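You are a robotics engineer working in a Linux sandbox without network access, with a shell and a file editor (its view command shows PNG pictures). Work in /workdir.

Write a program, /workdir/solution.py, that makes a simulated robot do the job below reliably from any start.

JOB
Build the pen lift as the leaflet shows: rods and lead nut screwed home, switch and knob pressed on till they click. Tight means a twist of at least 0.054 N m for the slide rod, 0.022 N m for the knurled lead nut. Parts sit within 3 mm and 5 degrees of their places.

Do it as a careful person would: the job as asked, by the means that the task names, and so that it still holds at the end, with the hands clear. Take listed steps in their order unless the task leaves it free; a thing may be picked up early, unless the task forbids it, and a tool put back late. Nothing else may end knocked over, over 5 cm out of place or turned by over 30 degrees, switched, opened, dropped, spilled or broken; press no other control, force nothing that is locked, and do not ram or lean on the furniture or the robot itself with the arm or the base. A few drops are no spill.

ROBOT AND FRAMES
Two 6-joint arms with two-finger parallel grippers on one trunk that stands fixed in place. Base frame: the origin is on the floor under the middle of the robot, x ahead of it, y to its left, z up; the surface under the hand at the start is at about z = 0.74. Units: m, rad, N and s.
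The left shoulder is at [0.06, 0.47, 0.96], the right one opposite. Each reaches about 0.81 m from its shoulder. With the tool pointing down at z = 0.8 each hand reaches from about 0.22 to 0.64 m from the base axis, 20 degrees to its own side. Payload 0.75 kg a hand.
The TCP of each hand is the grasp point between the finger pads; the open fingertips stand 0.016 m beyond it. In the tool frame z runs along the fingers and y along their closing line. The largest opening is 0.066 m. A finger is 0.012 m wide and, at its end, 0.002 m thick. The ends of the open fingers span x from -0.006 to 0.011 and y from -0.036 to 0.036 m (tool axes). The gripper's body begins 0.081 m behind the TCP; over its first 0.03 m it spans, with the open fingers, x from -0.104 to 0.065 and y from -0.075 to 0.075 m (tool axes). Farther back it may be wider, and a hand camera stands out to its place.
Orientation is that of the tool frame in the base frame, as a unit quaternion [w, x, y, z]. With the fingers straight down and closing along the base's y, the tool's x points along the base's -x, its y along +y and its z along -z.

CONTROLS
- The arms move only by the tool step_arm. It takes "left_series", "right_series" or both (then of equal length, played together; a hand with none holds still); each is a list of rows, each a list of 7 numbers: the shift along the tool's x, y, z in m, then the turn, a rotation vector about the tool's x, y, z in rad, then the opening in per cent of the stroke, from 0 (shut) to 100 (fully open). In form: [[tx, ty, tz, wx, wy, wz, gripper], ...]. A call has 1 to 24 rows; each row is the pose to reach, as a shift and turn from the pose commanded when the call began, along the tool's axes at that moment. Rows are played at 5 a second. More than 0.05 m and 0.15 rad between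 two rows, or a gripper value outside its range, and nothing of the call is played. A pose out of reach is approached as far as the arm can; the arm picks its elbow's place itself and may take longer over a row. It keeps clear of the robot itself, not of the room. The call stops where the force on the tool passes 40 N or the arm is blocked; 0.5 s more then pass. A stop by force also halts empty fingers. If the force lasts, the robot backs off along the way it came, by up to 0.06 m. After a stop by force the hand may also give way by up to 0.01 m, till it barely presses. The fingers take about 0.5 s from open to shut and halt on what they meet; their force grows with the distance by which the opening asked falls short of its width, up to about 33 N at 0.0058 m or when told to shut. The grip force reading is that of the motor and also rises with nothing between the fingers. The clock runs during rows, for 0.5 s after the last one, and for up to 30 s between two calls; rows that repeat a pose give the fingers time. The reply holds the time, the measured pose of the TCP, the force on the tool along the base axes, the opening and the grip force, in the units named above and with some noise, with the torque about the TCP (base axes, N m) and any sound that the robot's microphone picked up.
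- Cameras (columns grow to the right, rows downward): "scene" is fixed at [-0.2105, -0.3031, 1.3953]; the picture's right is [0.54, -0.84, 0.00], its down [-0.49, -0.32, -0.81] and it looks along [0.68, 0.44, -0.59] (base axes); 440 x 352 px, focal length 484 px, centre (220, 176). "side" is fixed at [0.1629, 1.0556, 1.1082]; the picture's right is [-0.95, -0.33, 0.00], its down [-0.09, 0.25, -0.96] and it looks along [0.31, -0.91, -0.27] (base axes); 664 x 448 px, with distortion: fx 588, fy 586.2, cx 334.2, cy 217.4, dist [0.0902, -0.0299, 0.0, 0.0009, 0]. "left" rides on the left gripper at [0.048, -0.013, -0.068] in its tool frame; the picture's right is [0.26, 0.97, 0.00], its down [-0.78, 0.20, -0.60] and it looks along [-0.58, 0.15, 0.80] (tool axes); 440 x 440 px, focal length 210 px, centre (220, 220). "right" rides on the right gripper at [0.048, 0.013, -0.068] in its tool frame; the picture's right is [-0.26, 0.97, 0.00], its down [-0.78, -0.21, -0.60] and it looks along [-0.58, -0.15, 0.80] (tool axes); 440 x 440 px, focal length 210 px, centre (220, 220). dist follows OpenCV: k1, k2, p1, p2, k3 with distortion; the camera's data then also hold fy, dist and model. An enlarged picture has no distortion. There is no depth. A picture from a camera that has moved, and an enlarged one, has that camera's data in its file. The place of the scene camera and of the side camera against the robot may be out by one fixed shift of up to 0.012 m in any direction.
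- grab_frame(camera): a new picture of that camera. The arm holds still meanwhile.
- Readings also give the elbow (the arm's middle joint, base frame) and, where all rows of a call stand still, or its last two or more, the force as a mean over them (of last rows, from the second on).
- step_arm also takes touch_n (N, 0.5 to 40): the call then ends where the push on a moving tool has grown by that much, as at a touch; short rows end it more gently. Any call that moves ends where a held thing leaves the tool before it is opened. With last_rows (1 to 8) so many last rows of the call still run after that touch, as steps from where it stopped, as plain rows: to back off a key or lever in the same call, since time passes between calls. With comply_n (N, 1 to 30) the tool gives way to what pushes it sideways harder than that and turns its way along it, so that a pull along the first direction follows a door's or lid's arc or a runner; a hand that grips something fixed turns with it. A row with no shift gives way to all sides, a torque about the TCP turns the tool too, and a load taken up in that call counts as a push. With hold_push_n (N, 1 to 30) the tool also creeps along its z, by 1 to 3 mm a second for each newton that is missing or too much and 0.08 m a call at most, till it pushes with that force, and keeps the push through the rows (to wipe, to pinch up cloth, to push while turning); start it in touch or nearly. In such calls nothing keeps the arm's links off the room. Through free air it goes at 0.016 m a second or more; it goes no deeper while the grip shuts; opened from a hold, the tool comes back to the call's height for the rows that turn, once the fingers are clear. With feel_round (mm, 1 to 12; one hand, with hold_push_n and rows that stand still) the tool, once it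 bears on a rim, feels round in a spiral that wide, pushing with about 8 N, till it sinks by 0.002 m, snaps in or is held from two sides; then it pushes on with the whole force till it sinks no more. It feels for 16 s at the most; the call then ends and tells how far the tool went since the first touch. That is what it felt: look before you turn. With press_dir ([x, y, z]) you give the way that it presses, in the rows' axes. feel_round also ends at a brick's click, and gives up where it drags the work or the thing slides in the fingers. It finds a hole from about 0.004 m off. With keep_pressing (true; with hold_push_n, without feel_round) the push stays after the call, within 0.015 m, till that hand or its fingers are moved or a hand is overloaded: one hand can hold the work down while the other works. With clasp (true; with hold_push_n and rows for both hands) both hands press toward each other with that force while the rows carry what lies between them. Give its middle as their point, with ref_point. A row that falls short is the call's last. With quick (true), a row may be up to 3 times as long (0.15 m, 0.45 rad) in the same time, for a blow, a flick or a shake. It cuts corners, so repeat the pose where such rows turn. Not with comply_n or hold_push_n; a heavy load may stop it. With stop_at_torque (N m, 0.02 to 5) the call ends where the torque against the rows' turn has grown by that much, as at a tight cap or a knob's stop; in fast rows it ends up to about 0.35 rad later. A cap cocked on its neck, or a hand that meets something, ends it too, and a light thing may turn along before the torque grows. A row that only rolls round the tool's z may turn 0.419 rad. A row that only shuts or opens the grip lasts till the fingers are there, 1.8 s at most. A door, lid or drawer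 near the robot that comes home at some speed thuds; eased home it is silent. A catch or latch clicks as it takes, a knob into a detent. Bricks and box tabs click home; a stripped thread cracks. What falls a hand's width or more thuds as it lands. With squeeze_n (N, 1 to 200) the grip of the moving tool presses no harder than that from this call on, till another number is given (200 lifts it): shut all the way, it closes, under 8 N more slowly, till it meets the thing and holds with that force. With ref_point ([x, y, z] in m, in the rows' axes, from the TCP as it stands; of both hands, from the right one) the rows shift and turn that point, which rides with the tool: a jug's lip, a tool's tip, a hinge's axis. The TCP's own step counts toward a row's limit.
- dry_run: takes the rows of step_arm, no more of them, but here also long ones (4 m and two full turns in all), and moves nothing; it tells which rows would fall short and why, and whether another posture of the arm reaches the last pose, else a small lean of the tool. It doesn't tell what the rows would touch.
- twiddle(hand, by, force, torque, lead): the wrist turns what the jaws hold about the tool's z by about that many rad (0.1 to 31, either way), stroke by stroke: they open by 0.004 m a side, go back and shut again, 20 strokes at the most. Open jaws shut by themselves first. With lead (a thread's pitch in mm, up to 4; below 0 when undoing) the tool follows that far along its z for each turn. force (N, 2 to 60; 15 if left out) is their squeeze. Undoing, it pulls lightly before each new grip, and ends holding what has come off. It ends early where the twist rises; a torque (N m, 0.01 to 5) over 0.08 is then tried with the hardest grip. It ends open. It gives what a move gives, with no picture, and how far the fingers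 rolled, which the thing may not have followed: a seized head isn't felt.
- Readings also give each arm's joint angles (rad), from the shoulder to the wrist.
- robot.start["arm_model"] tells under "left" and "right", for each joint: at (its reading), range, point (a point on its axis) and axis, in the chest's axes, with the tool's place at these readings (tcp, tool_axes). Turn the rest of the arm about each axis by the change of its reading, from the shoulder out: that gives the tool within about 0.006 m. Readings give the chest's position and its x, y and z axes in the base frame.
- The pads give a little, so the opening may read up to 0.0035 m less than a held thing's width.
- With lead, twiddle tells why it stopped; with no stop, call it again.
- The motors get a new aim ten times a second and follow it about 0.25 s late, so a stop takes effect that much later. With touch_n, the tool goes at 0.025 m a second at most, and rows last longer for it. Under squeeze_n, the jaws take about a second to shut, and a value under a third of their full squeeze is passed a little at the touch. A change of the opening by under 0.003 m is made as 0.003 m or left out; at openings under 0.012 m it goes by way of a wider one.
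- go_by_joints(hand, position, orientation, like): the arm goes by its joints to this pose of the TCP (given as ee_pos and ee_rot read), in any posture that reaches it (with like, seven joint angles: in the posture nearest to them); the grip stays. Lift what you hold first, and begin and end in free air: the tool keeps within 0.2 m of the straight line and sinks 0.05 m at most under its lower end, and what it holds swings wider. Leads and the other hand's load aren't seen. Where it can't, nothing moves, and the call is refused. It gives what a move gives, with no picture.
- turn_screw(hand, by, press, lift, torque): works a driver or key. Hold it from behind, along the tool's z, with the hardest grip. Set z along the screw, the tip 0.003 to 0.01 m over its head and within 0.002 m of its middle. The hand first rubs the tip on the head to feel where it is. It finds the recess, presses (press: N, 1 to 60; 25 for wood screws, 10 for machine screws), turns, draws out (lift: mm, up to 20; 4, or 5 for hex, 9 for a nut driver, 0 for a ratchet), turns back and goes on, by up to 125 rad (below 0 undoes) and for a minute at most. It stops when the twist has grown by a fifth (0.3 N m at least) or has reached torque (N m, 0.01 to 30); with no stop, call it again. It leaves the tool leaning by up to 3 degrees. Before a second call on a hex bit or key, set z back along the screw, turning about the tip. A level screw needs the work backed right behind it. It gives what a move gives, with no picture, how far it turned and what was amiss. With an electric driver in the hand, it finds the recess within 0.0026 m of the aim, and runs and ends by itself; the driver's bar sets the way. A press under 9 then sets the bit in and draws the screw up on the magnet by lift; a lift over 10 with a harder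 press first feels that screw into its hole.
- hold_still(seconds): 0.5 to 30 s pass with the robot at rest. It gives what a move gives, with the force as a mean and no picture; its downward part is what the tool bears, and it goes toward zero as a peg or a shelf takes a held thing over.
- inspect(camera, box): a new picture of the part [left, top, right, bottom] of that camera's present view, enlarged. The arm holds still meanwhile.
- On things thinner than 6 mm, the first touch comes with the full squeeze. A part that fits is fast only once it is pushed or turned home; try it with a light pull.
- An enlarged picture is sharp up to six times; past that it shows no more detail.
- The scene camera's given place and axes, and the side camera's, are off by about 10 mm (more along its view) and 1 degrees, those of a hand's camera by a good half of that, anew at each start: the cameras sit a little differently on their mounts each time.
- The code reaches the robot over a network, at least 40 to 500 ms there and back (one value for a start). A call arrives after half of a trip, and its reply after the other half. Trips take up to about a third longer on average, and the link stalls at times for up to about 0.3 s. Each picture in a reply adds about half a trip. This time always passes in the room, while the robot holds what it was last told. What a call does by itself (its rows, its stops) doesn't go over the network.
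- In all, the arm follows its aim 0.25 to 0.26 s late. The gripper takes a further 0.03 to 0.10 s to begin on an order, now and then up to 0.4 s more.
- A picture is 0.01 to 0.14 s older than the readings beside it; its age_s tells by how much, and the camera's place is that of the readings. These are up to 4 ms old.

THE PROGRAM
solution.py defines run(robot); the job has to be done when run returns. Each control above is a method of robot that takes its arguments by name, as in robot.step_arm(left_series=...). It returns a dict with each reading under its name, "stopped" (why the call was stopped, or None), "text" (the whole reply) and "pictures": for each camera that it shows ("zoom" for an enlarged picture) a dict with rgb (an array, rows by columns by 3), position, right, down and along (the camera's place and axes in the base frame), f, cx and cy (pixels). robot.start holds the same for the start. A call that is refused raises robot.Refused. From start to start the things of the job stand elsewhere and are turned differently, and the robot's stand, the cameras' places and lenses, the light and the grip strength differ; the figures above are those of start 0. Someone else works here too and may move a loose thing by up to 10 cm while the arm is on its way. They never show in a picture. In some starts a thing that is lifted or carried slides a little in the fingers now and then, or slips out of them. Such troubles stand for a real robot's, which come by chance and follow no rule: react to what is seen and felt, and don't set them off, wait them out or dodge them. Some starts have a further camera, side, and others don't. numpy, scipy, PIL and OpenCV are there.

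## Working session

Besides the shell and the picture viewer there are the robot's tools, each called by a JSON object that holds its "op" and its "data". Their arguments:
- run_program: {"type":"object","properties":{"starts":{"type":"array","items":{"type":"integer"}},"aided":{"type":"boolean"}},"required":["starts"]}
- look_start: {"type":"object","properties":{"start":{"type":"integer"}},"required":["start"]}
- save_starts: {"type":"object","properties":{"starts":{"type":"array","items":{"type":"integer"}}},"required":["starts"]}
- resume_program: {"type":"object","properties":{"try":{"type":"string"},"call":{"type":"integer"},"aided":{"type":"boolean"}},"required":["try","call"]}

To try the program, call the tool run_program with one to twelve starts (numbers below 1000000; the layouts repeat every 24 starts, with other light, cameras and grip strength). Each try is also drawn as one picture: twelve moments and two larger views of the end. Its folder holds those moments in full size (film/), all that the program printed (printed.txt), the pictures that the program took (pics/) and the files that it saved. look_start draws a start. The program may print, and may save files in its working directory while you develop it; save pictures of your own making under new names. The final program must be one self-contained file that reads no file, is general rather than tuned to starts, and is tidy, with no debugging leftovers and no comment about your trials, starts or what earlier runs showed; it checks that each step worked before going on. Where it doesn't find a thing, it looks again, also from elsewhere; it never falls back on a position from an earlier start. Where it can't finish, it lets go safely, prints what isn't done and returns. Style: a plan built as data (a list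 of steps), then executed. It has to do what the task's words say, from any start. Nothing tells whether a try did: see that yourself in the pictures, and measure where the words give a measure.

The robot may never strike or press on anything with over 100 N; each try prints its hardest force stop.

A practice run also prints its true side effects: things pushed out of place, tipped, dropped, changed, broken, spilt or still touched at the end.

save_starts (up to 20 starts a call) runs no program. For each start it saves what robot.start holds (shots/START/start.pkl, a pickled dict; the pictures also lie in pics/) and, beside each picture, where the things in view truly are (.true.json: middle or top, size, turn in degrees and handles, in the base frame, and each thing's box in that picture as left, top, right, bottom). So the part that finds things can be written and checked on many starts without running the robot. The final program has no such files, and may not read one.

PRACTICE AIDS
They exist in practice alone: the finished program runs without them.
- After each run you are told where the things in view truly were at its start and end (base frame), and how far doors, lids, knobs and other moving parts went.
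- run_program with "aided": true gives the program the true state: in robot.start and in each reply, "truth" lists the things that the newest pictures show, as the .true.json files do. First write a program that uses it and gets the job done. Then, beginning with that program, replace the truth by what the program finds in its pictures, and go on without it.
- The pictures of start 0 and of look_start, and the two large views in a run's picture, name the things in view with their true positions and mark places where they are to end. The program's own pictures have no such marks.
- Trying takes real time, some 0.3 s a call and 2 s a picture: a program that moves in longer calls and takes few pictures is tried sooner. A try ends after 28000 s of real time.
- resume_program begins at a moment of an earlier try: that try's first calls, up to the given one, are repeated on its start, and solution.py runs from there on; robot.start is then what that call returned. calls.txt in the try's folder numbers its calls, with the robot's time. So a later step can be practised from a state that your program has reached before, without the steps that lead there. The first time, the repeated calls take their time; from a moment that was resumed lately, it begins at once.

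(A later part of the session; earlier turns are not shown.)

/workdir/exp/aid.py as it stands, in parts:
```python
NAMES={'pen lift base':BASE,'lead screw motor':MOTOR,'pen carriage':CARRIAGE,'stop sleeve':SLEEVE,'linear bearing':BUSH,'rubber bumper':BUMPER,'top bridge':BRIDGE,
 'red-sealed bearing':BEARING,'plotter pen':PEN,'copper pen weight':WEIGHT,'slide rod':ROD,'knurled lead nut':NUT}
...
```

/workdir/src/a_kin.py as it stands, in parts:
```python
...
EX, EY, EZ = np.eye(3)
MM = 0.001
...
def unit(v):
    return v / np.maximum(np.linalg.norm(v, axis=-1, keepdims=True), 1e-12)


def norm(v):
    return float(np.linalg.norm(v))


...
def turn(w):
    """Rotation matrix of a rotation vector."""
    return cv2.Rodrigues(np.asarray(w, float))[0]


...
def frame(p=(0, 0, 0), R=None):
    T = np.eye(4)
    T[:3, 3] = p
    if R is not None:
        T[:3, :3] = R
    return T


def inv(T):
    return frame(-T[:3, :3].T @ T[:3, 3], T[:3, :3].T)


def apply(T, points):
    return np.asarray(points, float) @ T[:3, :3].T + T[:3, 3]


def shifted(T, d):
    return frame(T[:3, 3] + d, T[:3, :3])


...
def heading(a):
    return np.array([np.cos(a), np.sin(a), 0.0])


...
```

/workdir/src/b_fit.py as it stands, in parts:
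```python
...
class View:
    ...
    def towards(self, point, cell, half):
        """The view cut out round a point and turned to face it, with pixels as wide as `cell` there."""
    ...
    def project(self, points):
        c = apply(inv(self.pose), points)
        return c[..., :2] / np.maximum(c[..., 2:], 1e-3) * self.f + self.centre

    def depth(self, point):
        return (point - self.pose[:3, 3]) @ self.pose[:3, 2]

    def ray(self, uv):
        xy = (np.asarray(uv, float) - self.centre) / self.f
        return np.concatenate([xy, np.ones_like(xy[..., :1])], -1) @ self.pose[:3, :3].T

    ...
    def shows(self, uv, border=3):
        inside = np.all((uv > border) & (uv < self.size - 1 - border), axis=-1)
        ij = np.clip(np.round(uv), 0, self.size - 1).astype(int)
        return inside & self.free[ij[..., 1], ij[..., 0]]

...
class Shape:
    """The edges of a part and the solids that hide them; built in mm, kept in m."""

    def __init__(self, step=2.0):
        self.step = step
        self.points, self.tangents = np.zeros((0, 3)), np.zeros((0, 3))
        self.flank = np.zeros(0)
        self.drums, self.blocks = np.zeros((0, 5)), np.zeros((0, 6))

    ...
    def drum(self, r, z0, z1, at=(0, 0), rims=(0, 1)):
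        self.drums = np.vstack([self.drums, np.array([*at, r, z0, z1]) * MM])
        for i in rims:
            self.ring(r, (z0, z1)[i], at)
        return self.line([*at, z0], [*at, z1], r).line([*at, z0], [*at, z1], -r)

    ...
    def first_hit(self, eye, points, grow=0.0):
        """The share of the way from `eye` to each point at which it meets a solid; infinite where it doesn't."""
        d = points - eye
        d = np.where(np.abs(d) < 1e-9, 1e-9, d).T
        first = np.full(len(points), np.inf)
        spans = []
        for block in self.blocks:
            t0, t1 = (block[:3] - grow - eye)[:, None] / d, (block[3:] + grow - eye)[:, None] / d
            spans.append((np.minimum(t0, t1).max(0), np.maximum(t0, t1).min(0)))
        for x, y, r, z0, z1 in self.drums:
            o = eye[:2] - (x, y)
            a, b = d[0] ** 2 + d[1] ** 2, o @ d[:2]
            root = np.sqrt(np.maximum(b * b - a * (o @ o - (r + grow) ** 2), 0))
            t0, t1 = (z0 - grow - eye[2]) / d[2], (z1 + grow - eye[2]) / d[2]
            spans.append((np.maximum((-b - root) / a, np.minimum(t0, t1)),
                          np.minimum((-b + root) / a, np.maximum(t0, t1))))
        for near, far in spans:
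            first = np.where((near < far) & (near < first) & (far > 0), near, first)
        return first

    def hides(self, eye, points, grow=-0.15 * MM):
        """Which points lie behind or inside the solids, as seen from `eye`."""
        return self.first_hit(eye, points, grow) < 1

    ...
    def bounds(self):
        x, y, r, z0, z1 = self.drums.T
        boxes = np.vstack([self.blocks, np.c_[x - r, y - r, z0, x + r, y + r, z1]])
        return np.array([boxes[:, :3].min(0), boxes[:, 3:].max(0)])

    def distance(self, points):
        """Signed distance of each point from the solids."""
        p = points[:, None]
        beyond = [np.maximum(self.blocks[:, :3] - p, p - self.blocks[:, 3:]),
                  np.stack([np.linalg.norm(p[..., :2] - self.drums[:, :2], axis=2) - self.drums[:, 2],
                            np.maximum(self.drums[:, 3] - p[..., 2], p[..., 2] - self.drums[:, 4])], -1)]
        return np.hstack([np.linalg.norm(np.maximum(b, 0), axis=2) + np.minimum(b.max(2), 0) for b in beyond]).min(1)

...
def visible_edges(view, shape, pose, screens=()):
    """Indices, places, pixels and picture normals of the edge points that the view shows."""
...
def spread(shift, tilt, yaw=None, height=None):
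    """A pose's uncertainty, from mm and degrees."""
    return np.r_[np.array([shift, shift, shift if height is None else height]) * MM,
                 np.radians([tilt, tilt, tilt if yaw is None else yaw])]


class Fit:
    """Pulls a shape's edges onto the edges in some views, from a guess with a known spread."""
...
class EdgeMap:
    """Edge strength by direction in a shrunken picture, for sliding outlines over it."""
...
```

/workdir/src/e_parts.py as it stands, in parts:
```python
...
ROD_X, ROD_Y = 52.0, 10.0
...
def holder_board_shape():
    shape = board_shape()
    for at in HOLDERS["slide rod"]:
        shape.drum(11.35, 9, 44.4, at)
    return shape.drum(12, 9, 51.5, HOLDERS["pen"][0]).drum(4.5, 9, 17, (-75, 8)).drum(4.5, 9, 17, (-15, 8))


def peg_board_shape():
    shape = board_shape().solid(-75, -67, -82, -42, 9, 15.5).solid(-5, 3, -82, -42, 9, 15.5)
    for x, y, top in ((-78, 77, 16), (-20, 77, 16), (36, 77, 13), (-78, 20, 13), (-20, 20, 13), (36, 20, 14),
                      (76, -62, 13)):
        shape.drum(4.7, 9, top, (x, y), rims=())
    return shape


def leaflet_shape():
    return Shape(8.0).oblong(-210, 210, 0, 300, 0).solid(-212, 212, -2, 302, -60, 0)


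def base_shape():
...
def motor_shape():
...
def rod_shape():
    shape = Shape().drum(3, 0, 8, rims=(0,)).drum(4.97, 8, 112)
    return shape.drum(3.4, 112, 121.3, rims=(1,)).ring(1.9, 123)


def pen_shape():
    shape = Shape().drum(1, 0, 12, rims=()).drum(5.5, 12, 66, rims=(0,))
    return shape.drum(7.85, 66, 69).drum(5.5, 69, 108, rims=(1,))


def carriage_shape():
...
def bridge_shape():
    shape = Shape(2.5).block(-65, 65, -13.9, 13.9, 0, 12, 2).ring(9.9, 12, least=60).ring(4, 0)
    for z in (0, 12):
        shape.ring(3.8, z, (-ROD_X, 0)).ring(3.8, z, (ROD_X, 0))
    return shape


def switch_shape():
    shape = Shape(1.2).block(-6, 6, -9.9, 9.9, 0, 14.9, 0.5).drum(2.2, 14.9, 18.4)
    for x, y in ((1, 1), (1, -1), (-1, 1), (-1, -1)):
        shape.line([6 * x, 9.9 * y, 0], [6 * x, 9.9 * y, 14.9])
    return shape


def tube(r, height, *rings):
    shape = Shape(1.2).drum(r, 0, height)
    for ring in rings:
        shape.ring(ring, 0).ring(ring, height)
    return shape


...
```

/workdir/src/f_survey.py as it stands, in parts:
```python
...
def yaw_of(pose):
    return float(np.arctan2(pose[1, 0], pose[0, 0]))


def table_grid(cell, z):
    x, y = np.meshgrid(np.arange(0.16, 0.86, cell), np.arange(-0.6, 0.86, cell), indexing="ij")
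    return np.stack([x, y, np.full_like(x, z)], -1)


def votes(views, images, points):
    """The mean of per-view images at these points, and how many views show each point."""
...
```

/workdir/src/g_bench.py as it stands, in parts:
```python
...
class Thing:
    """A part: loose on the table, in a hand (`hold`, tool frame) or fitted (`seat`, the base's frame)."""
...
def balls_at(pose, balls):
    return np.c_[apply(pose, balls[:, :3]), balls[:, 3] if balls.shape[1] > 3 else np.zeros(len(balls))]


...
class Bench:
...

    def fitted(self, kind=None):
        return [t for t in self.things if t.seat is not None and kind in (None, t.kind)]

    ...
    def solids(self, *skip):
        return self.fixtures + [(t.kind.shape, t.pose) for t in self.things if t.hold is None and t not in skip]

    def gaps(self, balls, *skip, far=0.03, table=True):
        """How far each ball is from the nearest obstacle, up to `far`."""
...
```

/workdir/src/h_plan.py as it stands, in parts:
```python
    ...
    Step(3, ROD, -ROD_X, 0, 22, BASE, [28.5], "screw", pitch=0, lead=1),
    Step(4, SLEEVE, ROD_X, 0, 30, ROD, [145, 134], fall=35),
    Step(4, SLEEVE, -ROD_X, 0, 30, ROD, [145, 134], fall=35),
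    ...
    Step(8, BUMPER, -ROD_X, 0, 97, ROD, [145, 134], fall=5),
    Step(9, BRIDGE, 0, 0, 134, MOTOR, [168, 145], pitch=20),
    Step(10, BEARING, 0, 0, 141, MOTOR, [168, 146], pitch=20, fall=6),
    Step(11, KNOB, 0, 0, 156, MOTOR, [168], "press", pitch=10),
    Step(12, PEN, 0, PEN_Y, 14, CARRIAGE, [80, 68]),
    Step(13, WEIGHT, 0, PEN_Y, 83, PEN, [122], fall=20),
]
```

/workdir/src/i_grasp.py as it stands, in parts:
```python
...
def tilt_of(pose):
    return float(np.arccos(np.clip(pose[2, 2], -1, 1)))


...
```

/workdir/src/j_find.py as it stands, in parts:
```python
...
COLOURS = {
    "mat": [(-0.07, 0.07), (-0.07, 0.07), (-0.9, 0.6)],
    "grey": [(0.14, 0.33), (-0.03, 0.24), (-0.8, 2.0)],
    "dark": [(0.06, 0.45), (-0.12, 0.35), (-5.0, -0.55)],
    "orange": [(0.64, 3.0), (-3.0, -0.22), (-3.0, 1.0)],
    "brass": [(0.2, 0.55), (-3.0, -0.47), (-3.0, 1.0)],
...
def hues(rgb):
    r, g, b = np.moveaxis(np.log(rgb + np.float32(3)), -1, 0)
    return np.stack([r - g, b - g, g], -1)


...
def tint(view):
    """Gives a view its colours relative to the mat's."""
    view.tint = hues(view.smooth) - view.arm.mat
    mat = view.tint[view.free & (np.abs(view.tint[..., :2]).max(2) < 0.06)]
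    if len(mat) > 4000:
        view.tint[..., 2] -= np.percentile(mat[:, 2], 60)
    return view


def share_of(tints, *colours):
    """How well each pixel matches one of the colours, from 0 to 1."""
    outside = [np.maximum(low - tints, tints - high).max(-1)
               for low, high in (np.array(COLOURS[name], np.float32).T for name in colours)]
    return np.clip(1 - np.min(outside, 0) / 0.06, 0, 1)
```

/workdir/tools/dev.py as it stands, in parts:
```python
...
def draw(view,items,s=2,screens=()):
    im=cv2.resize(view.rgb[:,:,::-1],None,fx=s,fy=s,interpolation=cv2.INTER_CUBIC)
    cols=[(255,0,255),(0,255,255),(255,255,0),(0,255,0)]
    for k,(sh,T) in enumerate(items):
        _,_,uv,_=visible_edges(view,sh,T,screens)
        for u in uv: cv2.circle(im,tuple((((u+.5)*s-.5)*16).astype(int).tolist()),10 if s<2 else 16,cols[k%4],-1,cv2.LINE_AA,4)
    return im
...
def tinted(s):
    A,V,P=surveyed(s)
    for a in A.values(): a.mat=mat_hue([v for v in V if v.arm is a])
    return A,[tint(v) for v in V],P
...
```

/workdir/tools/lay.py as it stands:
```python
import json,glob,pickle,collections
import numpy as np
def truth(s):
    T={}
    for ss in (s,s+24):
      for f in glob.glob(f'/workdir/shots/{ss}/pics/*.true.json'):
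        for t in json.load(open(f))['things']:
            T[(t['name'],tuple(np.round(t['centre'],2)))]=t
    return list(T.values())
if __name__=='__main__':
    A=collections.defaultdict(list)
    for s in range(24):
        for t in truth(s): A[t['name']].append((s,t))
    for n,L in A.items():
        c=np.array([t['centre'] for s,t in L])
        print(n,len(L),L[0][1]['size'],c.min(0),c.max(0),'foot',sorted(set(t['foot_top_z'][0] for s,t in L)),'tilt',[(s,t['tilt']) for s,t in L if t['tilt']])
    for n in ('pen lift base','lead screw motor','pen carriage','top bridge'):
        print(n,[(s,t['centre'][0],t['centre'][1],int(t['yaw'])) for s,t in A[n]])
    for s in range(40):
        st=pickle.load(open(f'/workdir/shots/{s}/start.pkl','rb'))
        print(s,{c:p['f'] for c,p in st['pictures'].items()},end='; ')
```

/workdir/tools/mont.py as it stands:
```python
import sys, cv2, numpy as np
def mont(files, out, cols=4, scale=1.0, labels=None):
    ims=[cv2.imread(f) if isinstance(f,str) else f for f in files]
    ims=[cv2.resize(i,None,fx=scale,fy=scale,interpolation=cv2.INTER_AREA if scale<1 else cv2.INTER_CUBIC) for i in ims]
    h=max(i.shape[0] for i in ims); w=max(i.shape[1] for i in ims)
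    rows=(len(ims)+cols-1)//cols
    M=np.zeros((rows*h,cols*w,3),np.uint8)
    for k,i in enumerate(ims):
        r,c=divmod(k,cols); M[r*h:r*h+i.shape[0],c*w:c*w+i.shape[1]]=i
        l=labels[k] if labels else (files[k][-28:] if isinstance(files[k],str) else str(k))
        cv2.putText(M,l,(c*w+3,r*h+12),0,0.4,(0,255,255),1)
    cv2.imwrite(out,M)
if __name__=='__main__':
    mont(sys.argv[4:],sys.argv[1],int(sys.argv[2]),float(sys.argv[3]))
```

View /workdir/view/m.png

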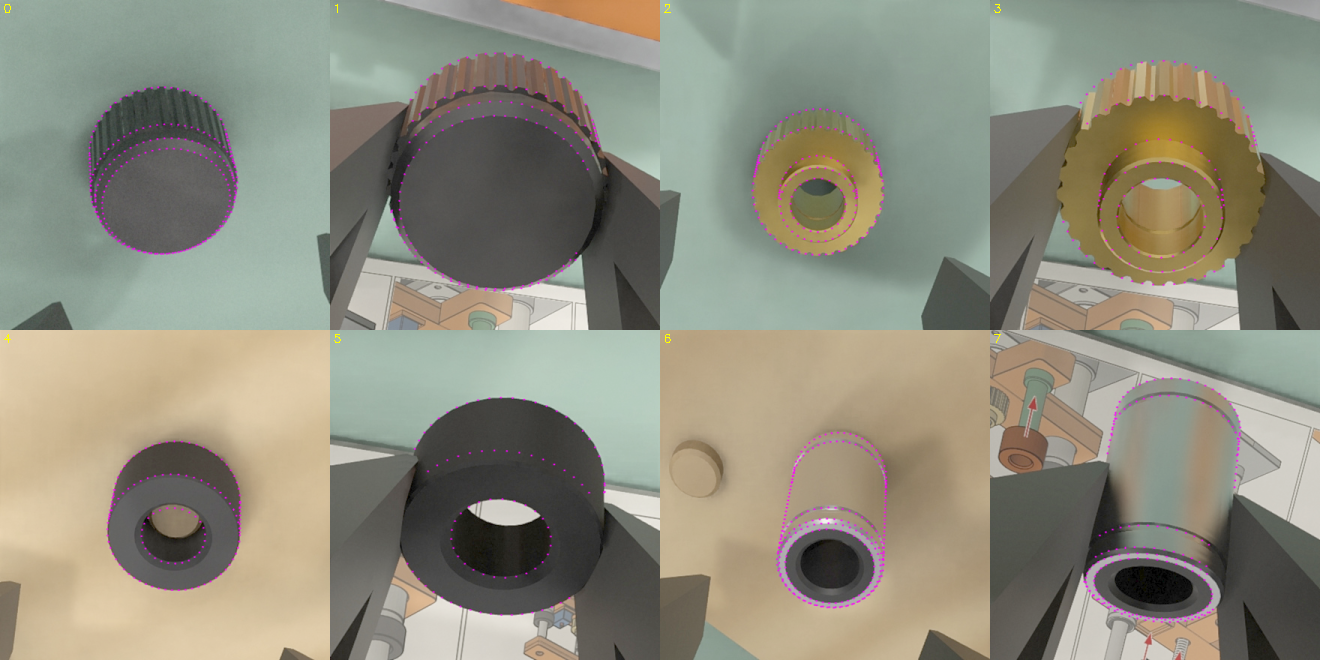

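```bash
cd /workdir; python3 - <<'EOF'
p='src/b_fit.py'; s=open(p).read()
s=s.replace('''    def __init__(self, step=2.0):
        self.step = step
''','''    def __init__(self, step=2.0, bore=0.0):
        self.step, self.bore = step, bore * MM
''')
a=s.index('        first = np.full(len(points), np.inf)'); b=s.index('        return first')
s=s[:a]+'''
        def through(x, y, r):
            o = eye[:2] - (x, y)
            a, b = d[0] ** 2 + d[1] ** 2, o @ d[:2]
            root = np.sqrt(np.maximum(b * b - a * (o @ o - r * r), 0))
            return (-b - root) / a, (-b + root) / a

        first, spans = np.full(len(points), np.inf), []
        for block in self.blocks:
            t0, t1 = (block[:3] - grow - eye)[:, None] / d, (block[3:] + grow - eye)[:, None] / d
            spans.append((np.minimum(t0, t1).max(0), np.maximum(t0, t1).min(0)))
        for x, y, r, z0, z1 in self.drums:
            near, far = through(x, y, r + grow)
            t0, t1 = (z0 - grow - eye[2]) / d[2], (z1 + grow - eye[2]) / d[2]
            spans.append((np.maximum(near, np.minimum(t0, t1)), np.minimum(far, np.maximum(t0, t1))))
        into, out = through(0, 0, self.bore - grow) if self.bore else (0, 0)
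        for near, far in spans:
            near = np.where((into < near) & (near < out), out, near)
            first = np.where((near < far) & (near < first) & (far > 0), near, first)
'''+s[b:]
open(p,'w').write(s)

p='src/e_parts.py'; s=open(p).read()
s=s.replace("drum(5.5, 69, 108, rims=(1,))","drum(5.5, 69, 106.6, rims=(1,)).ring(4.1, 108)")
a=s.index('def tube(')
s=s[:a]+'''def tube(r, height, bore, *rings, rims=(0, 1)):
    """A tube with further rings, each given by its radius and its distance from either end."""
    shape = Shape(1.2, bore).drum(r, 0, height, rims=rims)
    for ring, z in rings:
        shape.ring(ring, z).ring(ring, height - z)
    return shape


def nut_shape():
    shape = Shape(1.2, 4.1).drum(10.9, 0, 11).drum(6.5, 11, 16, rims=(0,))
    return shape.ring(6.25, 16).ring(4.5, 16).ring(4.5, 0)


def knob_shape():
    shape = Shape(1.2).drum(13.75, 0, 12).drum(13, 12, 14.8, rims=(1,))
    return shape.drum(11.8, 14.8, 16, rims=(1,)).ring(3.6, 0)


class Kind:
    """A kind of part. It looks the same `folds` times a turn (0: round), and also upside down if it `flips`.

    Each pinch is the point between the fingertips, the heading of the closing line and the width there.
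    """

    def __init__(self, name, shape, colours, pinches, folds=0, flips=False, weight=0.2, middle=None):
        self.name, self.shape, self.folds, self.flips, self.weight = name, shape, folds, flips, weight
        self.colours = colours.split()
        self.pinches = [(np.array(point) * MM, heading(a), width * MM) for point, a, width in pinches]
        self.middle = shape.bounds.mean(0) if middle is None else np.array(middle) * MM
        self.radius = norm(np.ptp(shape.bounds, axis=0)) / 2
        self.height = shape.bounds[1, 2]


def all_round(width, *heights):
    return [((0, 0, z), a, width) for z in heights for a in np.arange(12) * np.pi / 12]


BASE = Kind("base", base_shape(), "grey dark", [((0, ROD_Y, 16), a, 51.2) for a in (0, np.pi / 2)], folds=1)
MOTOR = Kind("motor", motor_shape(), "grey dark", all_round(8, 82), folds=1, weight=2.0, middle=(0, 0, 19))
ROD = Kind("slide rod", rod_shape(), "grey dark", all_round(10, 94))
SLEEVE = Kind("stop sleeve", tube(9, 34, 5.3, (5.9, 0)), "grey", all_round(18, 20), flips=True)
CARRIAGE = Kind("carriage", carriage_shape(), "orange", [((x, 0, 6), np.pi / 2, 30) for x in (-22, 22)], folds=1,
                middle=(0, -7, 8))
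BUSH = Kind("linear bearing", tube(9.5, 29, 0, (9.2, 0), (7.95, 0), (9.5, 3.8), rims=()), "grey dark",
            all_round(19, 18), flips=True)
NUT = Kind("lead nut", nut_shape(), "brass", all_round(21.8, 5))
SWITCH = Kind("switch", switch_shape(), "blue red", [((0, 0, 7), np.pi / 2, 19.8), ((0, 0, 7), 0, 12)], folds=2)
BUMPER = Kind("bumper", tube(11, 10, 5.3, (6.5, 0), (5.3, 1.2)), "dark", all_round(22, 4), flips=True)
BRIDGE = Kind("bridge", bridge_shape(), "orange", [((x, 0, 4), np.pi / 2, 27.8) for x in (0, -15, 15)], folds=2)
BEARING = Kind("red bearing", tube(9.5, 8, 3.2, (8.03, 0), (5.32, 0), (3.85, 0)), "red grey", all_round(19, 3),
               flips=True)
KNOB = Kind("knob", knob_shape(), "dark", all_round(27.5, 5))
PEN = Kind("pen", pen_shape(), "green", all_round(11, 90))
WEIGHT = Kind("weight", tube(12.5, 15, 5.8, (6.5, 0)), "orange", all_round(25, 5), flips=True)
'''
open(p,'w').write(s)
p='src/h_plan.py'; s=open(p).read()
s=s.replace("145, 134","145, 135").replace("0, 0, 134, MOTOR","0, 0, 135, MOTOR").replace("0, 0, 141, MOTOR, [168, 146]","0, 0, 142, MOTOR, [168, 147]").replace("PEN_Y, 14, CARRIAGE, [80, 68]","PEN_Y, 18, CARRIAGE, [80, 68]").replace("PEN_Y, 83, PEN, [122]","PEN_Y, 86, PEN, [126]")
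open(p,'w').write(s)
p='src/e_parts.py'; s=open(p).read()
s=s.replace("drum(5.5, 12, 66, rims=(0,))","drum(5.5, 12, 62, rims=(0,))").replace("drum(7.85, 66, 69).drum(5.5, 69,","drum(7.9, 62, 68).drum(5.5, 68,")
open(p,'w').write(s)
EOF
cat >> src/j_find.py <<'EOF'


def find_leaflet(views, level, middle):
    """The leaflet's pose: it leans back from its foot, behind the gap between the boards."""
    along = np.linspace(-0.2, 0.2, 21)
    sheet = [[x, y, 0] for x in along for y in (0.006, 0.015)] + [[x, y, 0] for x in (-0.203, 0.203) for y in along[11:]]
    around = [[x, y, 0] for x in along for y in (-0.008, -0.02)] + [[x, y, 0] for x in (-0.222, 0.222) for y in along[11:]]
    poses = [frame([x, middle + y, level], turn(EZ * (yaw - np.pi / 2)) @ turn(EX * np.pi / 3))
             for x in np.arange(0.48, 0.8, 0.01) for y in np.arange(-0.15, 0.15, 0.02)
             for yaw in np.arange(-0.24, 0.25, 0.04)]
    paper = votes(views, [share_of(view.tint, "grey") for view in views],
                  np.array([apply(pose, sheet + around) for pose in poses]))[0][..., 0]
    pose = poses[np.argmax(paper[:, :len(sheet)].mean(1) - paper[:, len(sheet):].mean(1))]
    return Fit(views, leaflet_shape(), pose, spread(10, 0.3, 2, 0.5), reach=12 * MM, pivot=np.zeros(3)).pose


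def blobs(views, bench, kind, most=7):
    """Places where the views agree on a patch of the part's colour that no known thing accounts for."""
    cell, size = 4 * MM, np.median(np.ptp(kind.shape.bounds, axis=0)) / 3
    images = [share_of(view.tint, *kind.colours) for view in views]
    grid, best = table_grid(cell, bench.level), 0
    for z in np.array([9, 16, 23, 31, 40]) * MM:
        share, count = votes(views, images, grid + EZ * z)
        share = (share[..., 0] ** 2 * (count > 1)).astype(np.float32)
        at = share > 0.05
        share[at] *= bench.gaps(balls_at(np.eye(4), grid[at] + EZ * max(z, 0.0165)), table=False) > 0.004 * (z > 0.017) + MM
        best = np.maximum(best, cv2.GaussianBlur(share, (0, 0), size / cell)
                          - 1.3 * cv2.GaussianBlur(share, (0, 0), 3 * size / cell))
    peaks = (best == ndimage.maximum_filter(best, 5)) & (best > 0.03) & bench.is_over_table(grid)
    return grid[peaks][np.argsort(-best[peaks])][:most]


def attitudes(kind, upright_only):
    """The ways in which a part may be turned where it rests."""
    count = 36 if kind.radius > 0.05 else 24 if kind.folds else 12
    headings = [turn(EZ * 2 * np.pi * i / count) for i in range(count)]
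    if upright_only:
        return headings[:count // kind.folds] if kind.folds else [np.eye(3)]
    tips = [EX * np.pi / 2] + [EY * np.pi / 2] * (kind is SWITCH) + [EX * np.pi] * (kind.height < 0.05 and not kind.flips)
    tips += [EX * 0.4, EX * 0.8] * (kind.radius < 0.03)
    return [R @ turn(tip) for tip in tips for R in headings]


class Sighting:
    """The pose near a place in which a kind of part best explains the colours and edges of several views."""
    PAD = 22

    def __init__(self, views, bench, kind, place):
        self.kind, self.level, self.place = kind, bench.level, place
        self.cell = max(0.8 * MM, kind.radius / 50)
        self.score, self.pose = -1.0, None
        centre = place + EZ * (kind.middle[2] + 8 * MM)
        self.screens = [(shape, pose) for shape, pose in bench.solids() if norm(pose[:2, 3] - place[:2]) < 0.2]
        self.views = self.best_views(views, centre)
        self.cuts = [view.towards(centre, self.cell, int(1.2 * kind.radius / self.cell) + self.PAD) for view in self.views]
        self.edges = [EdgeMap(cut, 1, self.PAD - 1) for cut in self.cuts]
        self.colours = [np.pad(np.where(cut.free, share_of(hues(cut.smooth) - view.mat, *kind.colours), np.float32(0.3)), self.PAD)
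                        for cut, view in zip(self.cuts, self.views)]
        self.shifts = np.mgrid[-13:14, -13:14, 0:int(0.024 / self.cell)].reshape(3, -1).T * self.cell - EZ * 9.5 * MM
        self.cells = [np.clip(np.round(self.shifts @ cut.pose[:3, :2] / self.cell) + self.PAD, 0, 2 * self.PAD)
                      .astype(int) @ [1, 2 * self.PAD + 1] for cut in self.cuts]

    def best_views(self, views, centre, most=4):
        ring = centre + 0.7 * self.kind.radius * np.array([heading(a) for a in range(6)] + [0 * EZ] * 3)

        def merit(view):
            eye = view.pose[:3, 3]
            near = ring + unit(eye - ring) * 0.012
            hidden = np.any([np.zeros(len(ring))] + [shape.hides(apply(inv(at), eye), apply(inv(at), near))
                                                     for shape, at in self.screens], 0)
            shown = view.shows(view.project(ring)) & ~hidden
            return shown.mean() ** 3 * view.f / max(view.depth(centre), 0.05) * unit(eye - centre)[2]

        ranked = sorted(((merit(view), i) for i, view in enumerate(views)), reverse=True)
        chosen = []
        for value, i in ranked:
            if value > 0.2 * ranked[0][0] and all(norm(views[i].pose[:3, 3] - v.pose[:3, 3]) > 0.02 for v in chosen):
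                chosen.append(views[i])
        return chosen[:most]

    def colour_scores(self, cut, colour, pose):
        """How well the colour covers the faces that look up, and ends at the outline."""
        shape, back = self.kind.shape, inv(pose)
        eye, rays = apply(back, cut.pose[:3, 3]), cut.ray(np.indices(cut.size // 2).T * 2 + 0.5) @ pose[:3, :3]
        reach = shape.first_hit(eye, eye + rays.reshape(-1, 3)).reshape(rays.shape[:2])
        covered = np.isfinite(reach)
        top = np.zeros(covered.shape, np.float32)
        top[covered] = shape.distance(eye + rays[covered] * reach[covered, None] + pose[2, :3] * MM) > 0.5 * MM
        around = cv2.dilate(covered.astype(np.float32), np.ones((5, 5))) - covered
        kernel = top / max(top.sum(), 1) - 0.6 * around / max(around.sum(), 1)
        kernel = cv2.resize(kernel / 4, tuple(cut.size.tolist()), interpolation=cv2.INTER_NEAREST)
        return cv2.matchTemplate(colour, kernel, cv2.TM_CCORR)

    def consider(self, R):
        kind = self.kind
        pose = frame(self.place - R @ kind.middle * [1, 1, 0] + EZ * (8 * MM - (kind.shape.skin @ R[2]).min()), R)
        total = np.zeros(len(self.shifts))
        for cut, edges, colour, cells in zip(self.cuts, self.edges, self.colours, self.cells):
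            scores = edges.scores(*visible_edges(cut, kind.shape, pose)[2:], 90) + 0.4 * self.colour_scores(cut, colour, pose)
            total += (scores + cv2.dilate(scores, np.ones((3, 3)))).ravel()[cells] / 2 / max(len(self.cuts), 2)
        if total.max() > self.score:
            self.score, self.pose = float(total.max()), shifted(pose, self.shifts[total.argmax()])

    def search(self, upright_only):
        for R in attitudes(self.kind, upright_only):
            self.consider(R)
        return self

    def climb(self):
        for step in (4, 4, 2, 1):
            for axis in np.eye(3)[:3 if self.kind.folds else 2]:
                R = self.pose[:3, :3]
                for sign in (1, -1):
                    self.consider(R @ turn(axis * sign * step * self.cell / self.kind.radius))
        return self
EOF
python3 - <<'EOF'
p='/workdir/src/j_find.py'; s=open(p).read()
a=s.index('    view.tint = hues'); b=s.index('    return view\n')
s=s[:a]+'''    view.tint = hues(view.smooth) - view.arm.mat
    mat = view.tint[view.free & (np.abs(view.tint[..., :2]).max(2) < 0.06)]
    brighter = np.float32([0, 0, np.percentile(mat[:, 2], 60) if len(mat) > 4000 else 0])
    view.tint, view.mat = view.tint - brighter, view.arm.mat + brighter
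'''+s[b:]
a=s.index('    outside = [np.max'); b=s.index('\n\ndef find_leaflet')
s=s[:a]+'''    channels = cv2.split(tints)
    outside = [np.max([np.maximum(low - c, c - high) for c, (low, high) in zip(channels, COLOURS[name])], 0)
               for name in colours]
    return np.clip(1 - np.min(outside, 0) / 0.06, 0, 1)
'''+s[b:]
open(p,'w').write(s)
p='/workdir/src/g_bench.py'; s=open(p).read()
s=s.replace('''    def fitted(self''','''    def is_over_table(self, points):
        around = cv2.morphologyEx(self.bare.astype(np.uint8), cv2.MORPH_CLOSE, np.ones((61, 61)), borderValue=0)
        cells = np.round((points - table_grid(self.CELL, 0)[0, 0])[..., :2] / self.CELL).astype(int)
        return around[tuple(np.moveaxis(np.clip(cells, 0, np.array(around.shape) - 1), -1, 0))] > 0

    def fitted(self''')
open(p,'w').write(s)
EOF
cat > tools/t_leaf.py <<'EOF'
exec(open('/workdir/tools/dev.py').read())
ims=[];OUT={}
for s in range(24):
    A,V,P=tinted(s); t=time.time(); z=P[0][2,3]
    L=find_leaflet(V[::2],z,(P[0][1,3]+P[1][1,3])/2); print(s,L[:3,3],(L[1,3]-(P[0][1,3]+P[1][1,3])/2).round(3),np.degrees([yaw_of(L),tilt_of(L)]),round(time.time()-t,1)); OUT[s]=L
    ims.append(draw(V[16],[(leaflet_shape(),L)],1)); 
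    for u in visible_edges(V[16],leaflet_shape(),L)[2]: cv2.circle(ims[-1],tuple(u.astype(int).tolist()),2,(255,0,255),-1)
    m,c=votes(V[::2],[share_of(v.tint,'mat') for v in V[::2]],table_grid(.005,z)); ims.append(cv2.resize(np.dstack([m[::-1,::-1,0],m[::-1,::-1,0],m[::-1,::-1,0]>.6])*255,(440,440)).astype(np.uint8))
mont(ims,'view/m.png',8,0.4); pickle.dump(OUT,open('view/leaflet.pkl','wb'))
EOF
python3 tools/t_leaf.py
```

```text
0 [0.67 0.23 0.74] 0.011 [-97.62  60.17] 2.1
1 [0.6  0.15 0.74] -0.018 [-95.58  60.48] 2.0
2 [0.7  0.09 0.75] 0.028 [-93.18  60.9 ] 1.9
3 [0.63 0.14 0.75] -0.024 [-89.86  60.63] 1.9
4 [0.65 0.2  0.75] -0.019 [-90.55  60.95] 2.0
5 [0.66 0.11 0.74] -0.011 [-90.92  60.43] 1.9
6 [0.58 0.16 0.75] -0.01 [-93.8   60.32] 2.0
7 [0.65 0.2  0.75] 0.023 [-92.59  60.88] 2.0
8 [0.66 0.19 0.75] -0.036 [-81.69  60.59] 2.0
9 [0.62 0.08 0.75] 0.006 [-93.58  60.92] 1.9
10 [0.65 0.19 0.75] -0.023 [-83.36  60.75] 1.9
11 [0.67 0.15 0.75] 0.025 [-88.9   61.01] 2.0
12 [0.62 0.27 0.74] -0.007 [-81.35  60.04] 2.1
13 [0.62 0.17 0.75] -0.006 [-93.55  60.88] 2.1
14 [0.58 0.08 0.75] 0.015 [-87.99  60.51] 2.2
15 [0.65 0.21 0.75] -0.01 [-89.16  60.7 ] 2.0
16 [0.65 0.1  0.75] -0.022 [-86.5   60.38] 2.0
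17 [0.66 0.1  0.74] -0.018 [-88.08  60.43] 2.0
18 [0.57 0.2  0.75] 0.026 [-94.2   60.27] 2.0
19 [0.62 0.16 0.74] -0.005 [-84.93  60.42] 1.9
20 [0.65 0.21 0.74] -0.013 [-94.01  60.45] 1.9
21 [0.64 0.   0.74] -0.02 [-88.73  60.62] 2.0
22 [0.58 0.17 0.74] -0.006 [-97.41  60.2 ] 2.0
23 [0.66 0.28 0.74] 0.004 [-92.59  60.3 ] 1.9
```

View /workdir/view/m.png

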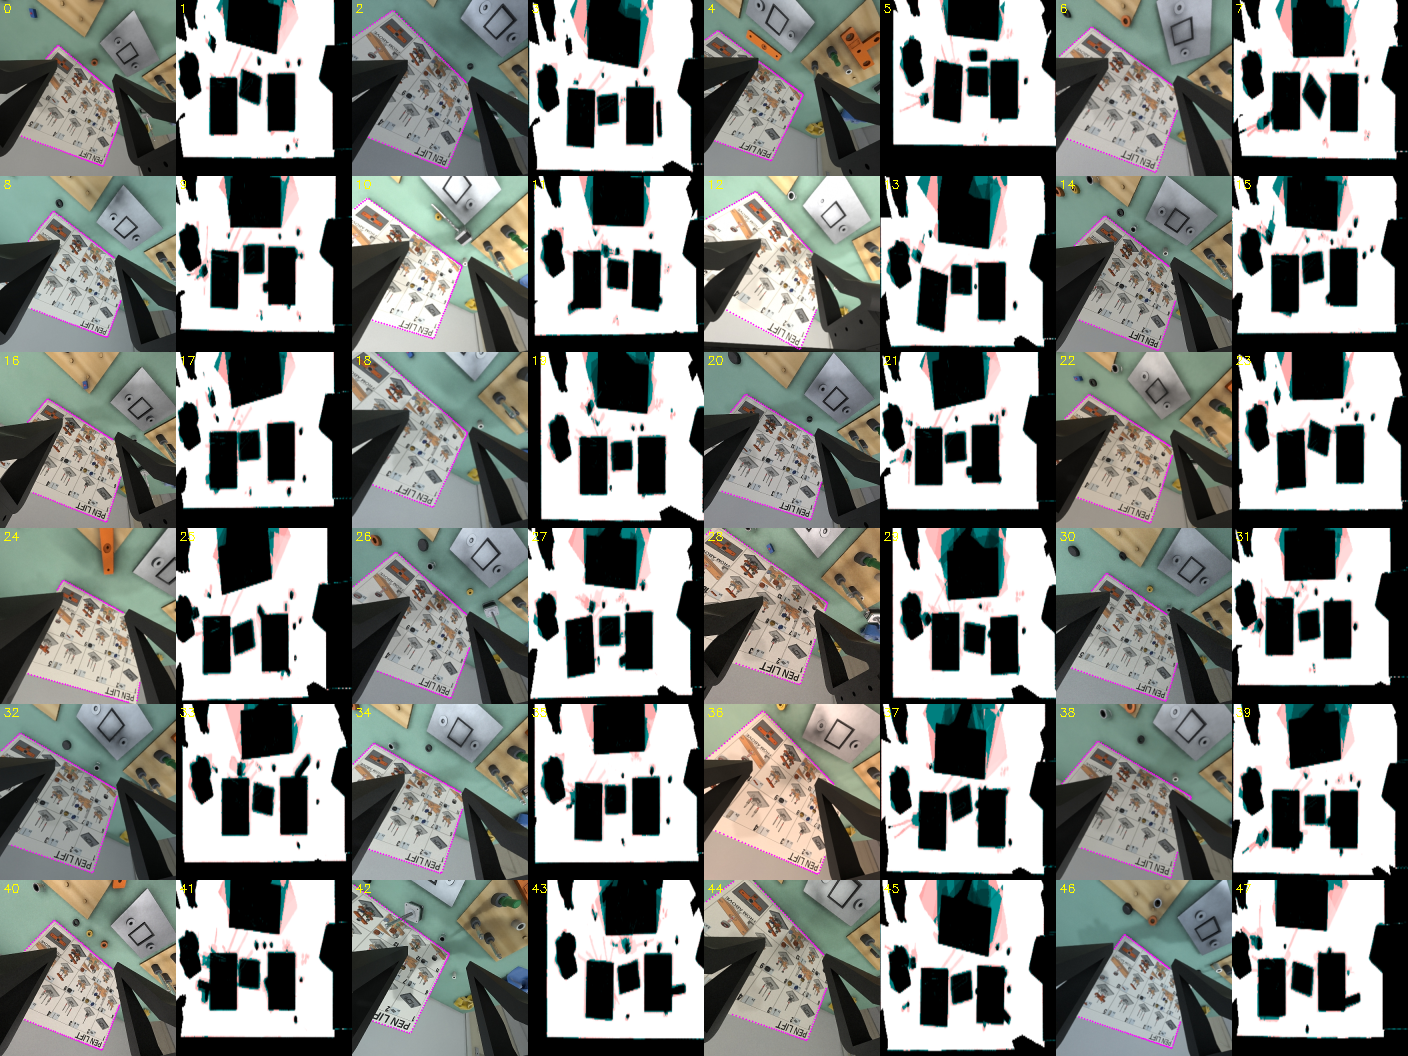

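```bash
cd /workdir; cat >> tools/dev.py <<'EOF'
exec(open("/workdir/exp/aid.py").read())
def benched(s):
    A,V,P=tinted(s); b=Bench(); b.level=P[0][2,3]
    b.fixtures=[(holder_board_shape(),P[0]),(peg_board_shape(),P[1]),(leaflet_shape(),pickle.load(open('/workdir/view/leaflet.pkl','rb'))[s])]
    b.bare=votes(V[::2],[share_of(v.tint,'mat') for v in V[::2]],table_grid(.005,b.level))[0][...,0]>.6
    return A,V,b
EOF
cat > tools/t_find.py <<'EOF'
exec(open('/workdir/tools/dev.py').read()); cv2.setNumThreads(1)
for s in map(int,sys.argv[1:]):
    A,V,b=benched(s); T=truth(s); print('==',s)
    for kinds in ([BASE],[MOTOR],[CARRIAGE],[BRIDGE],[SLEEVE,BUSH,NUT,SWITCH,BUMPER,BEARING,KNOB,WEIGHT]):
      for k in kinds:
        t0=time.time(); C=blobs(V,b,k); t1=time.time(); S=[Sighting(V,b,k,p).search(True) for p in C]; out=[]
        for x in S:
            c=apply(x.pose,k.shape.bounds.mean(0)); t=min(T,key=lambda t:norm(c[:2]-t['centre'][:2])); d=norm(c[:2]-t['centre'][:2])
            out.append('%.2f/%d z%d'%(x.score,len(x.views),(x.pose[2,3]-b.level)/MM)+(':'+('*' if NAMES[t['name']] is k else t['name'][:4])+'%d'%(d/MM) if d<.02 else ''))
        print(k.name,'%.1f %.1f'%(t1-t0,time.time()-t1),' | '.join(out))
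        if len(kinds)==1: b.things.append(Thing(k,max(S,key=lambda x:x.score).pose))
EOF
export OMP_NUM_THREADS=1; python3 tools/t_find.py 0 18
```

```text
== 0
base 1.1 2.2 1.06/4 z-1:*1 | 0.14/1 z16:lead15 | 0.40/2 z12 | 0.55/3 z18 | 0.14/4 z14
motor 1.1 2.4 0.50/1 z19:*9 | 0.27/1 z18 | 0.54/3 z-1 | 0.43/4 z-1 | 0.25/1 z19 | 0.41/4 z-1 | 0.29/1 z0
carriage 1.0 1.7 1.17/4 z7:*2 | 0.72/4 z9:top 19 | 0.30/4 z6:copp15
bridge 1.0 1.2 0.69/4 z17 | 0.66/4 z7 | 0.76/2 z14 | 0.76/3 z15 | 0.83/2 z11 | 0.38/4 z2:copp3 | 0.55/2 z10
stop sleeve 1.0 0.1 0.51/2 z0 | 0.50/4 z10 | 0.39/4 z-1 | 0.46/4 z-1 | 1.11/3 z8:*2 | 0.42/4 z5 | 0.24/1 z21
linear bearing 1.0 0.2 0.49/4 z-1 | 0.98/3 z15:stop2 | 0.57/2 z-1 | 0.50/4 z14 | 1.02/4 z12:*1 | 0.45/4 z-1 | 0.50/4 z4
lead nut 1.0 0.0 
switch 1.0 0.5 0.95/4 z0 | 0.66/4 z6:red-1 | 0.49/3 z0 | 0.48/3 z-1 | 0.44/3 z13 | 0.40/4 z-1
bumper 1.0 0.1 0.71/4 z3 | 1.19/4 z8:*1 | 1.06/4 z9:*1 | 0.52/2 z0:lead12 | 0.60/4 z21:line3 | 0.49/4 z12 | 0.44/4 z7:pen 14
red bearing 1.0 0.1 0.63/2 z6 | 0.44/3 z18 | 0.61/4 z7 | 1.09/4 z15:*1 | 0.51/4 z11 | 0.69/3 z20:stop12 | 0.46/4 z3
knob 1.0 0.2 1.04/4 z-1 | 0.90/4 z0:rubb2 | 0.76/4 z4:rubb2 | 0.50/2 z-1:lead13 | 0.49/4 z12:line1 | 0.40/4 z8 | 0.40/4 z2:pen 11
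weight 1.0 0.2 0.57/4 z21 | 0.53/4 z6 | 0.66/3 z9 | 0.68/4 z11 | 1.12/4 z0:*1 | 0.55/4 z9 | 0.72/4 z9
== 18
base 1.1 1.1 1.06/4 z-1:*3 | 0.36/3 z-1
motor 1.1 4.1 0.99/3 z8:*6 | 0.43/4 z18 | 0.45/4 z-1 | 0.42/4 z0 | 0.50/4 z-1 | 0.51/4 z0 | 0.25/4 z-1
carriage 1.0 1.1 1.11/4 z7:*7 | 0.76/4 z7:top 17
bridge 1.0 1.2 0.68/4 z14 | 0.63/4 z10 | 0.77/2 z13 | 0.72/2 z13 | 0.42/4 z1:copp6 | 0.59/2 z15 | 0.58/3 z11
stop sleeve 1.1 0.2 0.54/4 z-1 | 0.40/4 z21 | 0.47/4 z0 | 0.38/4 z19 | 0.45/3 z13 | 1.00/3 z0:*7 | 0.32/4 z-1
linear bearing 1.1 0.2 0.61/4 z-1 | 1.03/3 z15:stop5 | 0.80/4 z-1:rubb6 | 0.99/3 z4:stop7 | 0.59/4 z-1 | 0.44/4 z-1 | 0.50/4 z-1
lead nut 1.0 0.0 1.03/4 z9:*4
switch 1.1 0.6 0.67/4 z-1 | 0.42/3 z-1 | 0.42/4 z-1 | 0.67/4 z7:red-2 | 0.41/2 z20 | 0.37/3 z-1 | 0.40/3 z-1
bumper 1.1 0.2 0.69/4 z7 | 0.95/4 z2:*4 | 1.20/4 z10:*2 | 0.52/4 z19:line3 | 0.62/3 z21:stop7 | 0.51/2 z6:slid9 | 0.36/1 z21:slid6
red bearing 1.1 0.1 1.09/4 z15:*2 | 0.49/4 z9 | 0.44/4 z11 | 0.45/4 z10 | 0.43/4 z-1 | 0.44/4 z12 | 0.90/3 z21:stop8
knob 1.0 0.2 1.12/4 z0 | 0.86/4 z-1:rubb4 | 0.85/4 z1:rubb3 | 0.35/4 z11:line2 | 0.52/2 z-1:slid11 | 0.38/4 z11 | 0.39/4 z7
weight 1.0 0.2 0.61/4 z11 | 0.54/4 z4 | 0.66/3 z8 | 0.97/4 z0:*4 | 0.68/4 z6 | 0.67/4 z8:pen 16 | 0.68/4 z5:pen 17
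```

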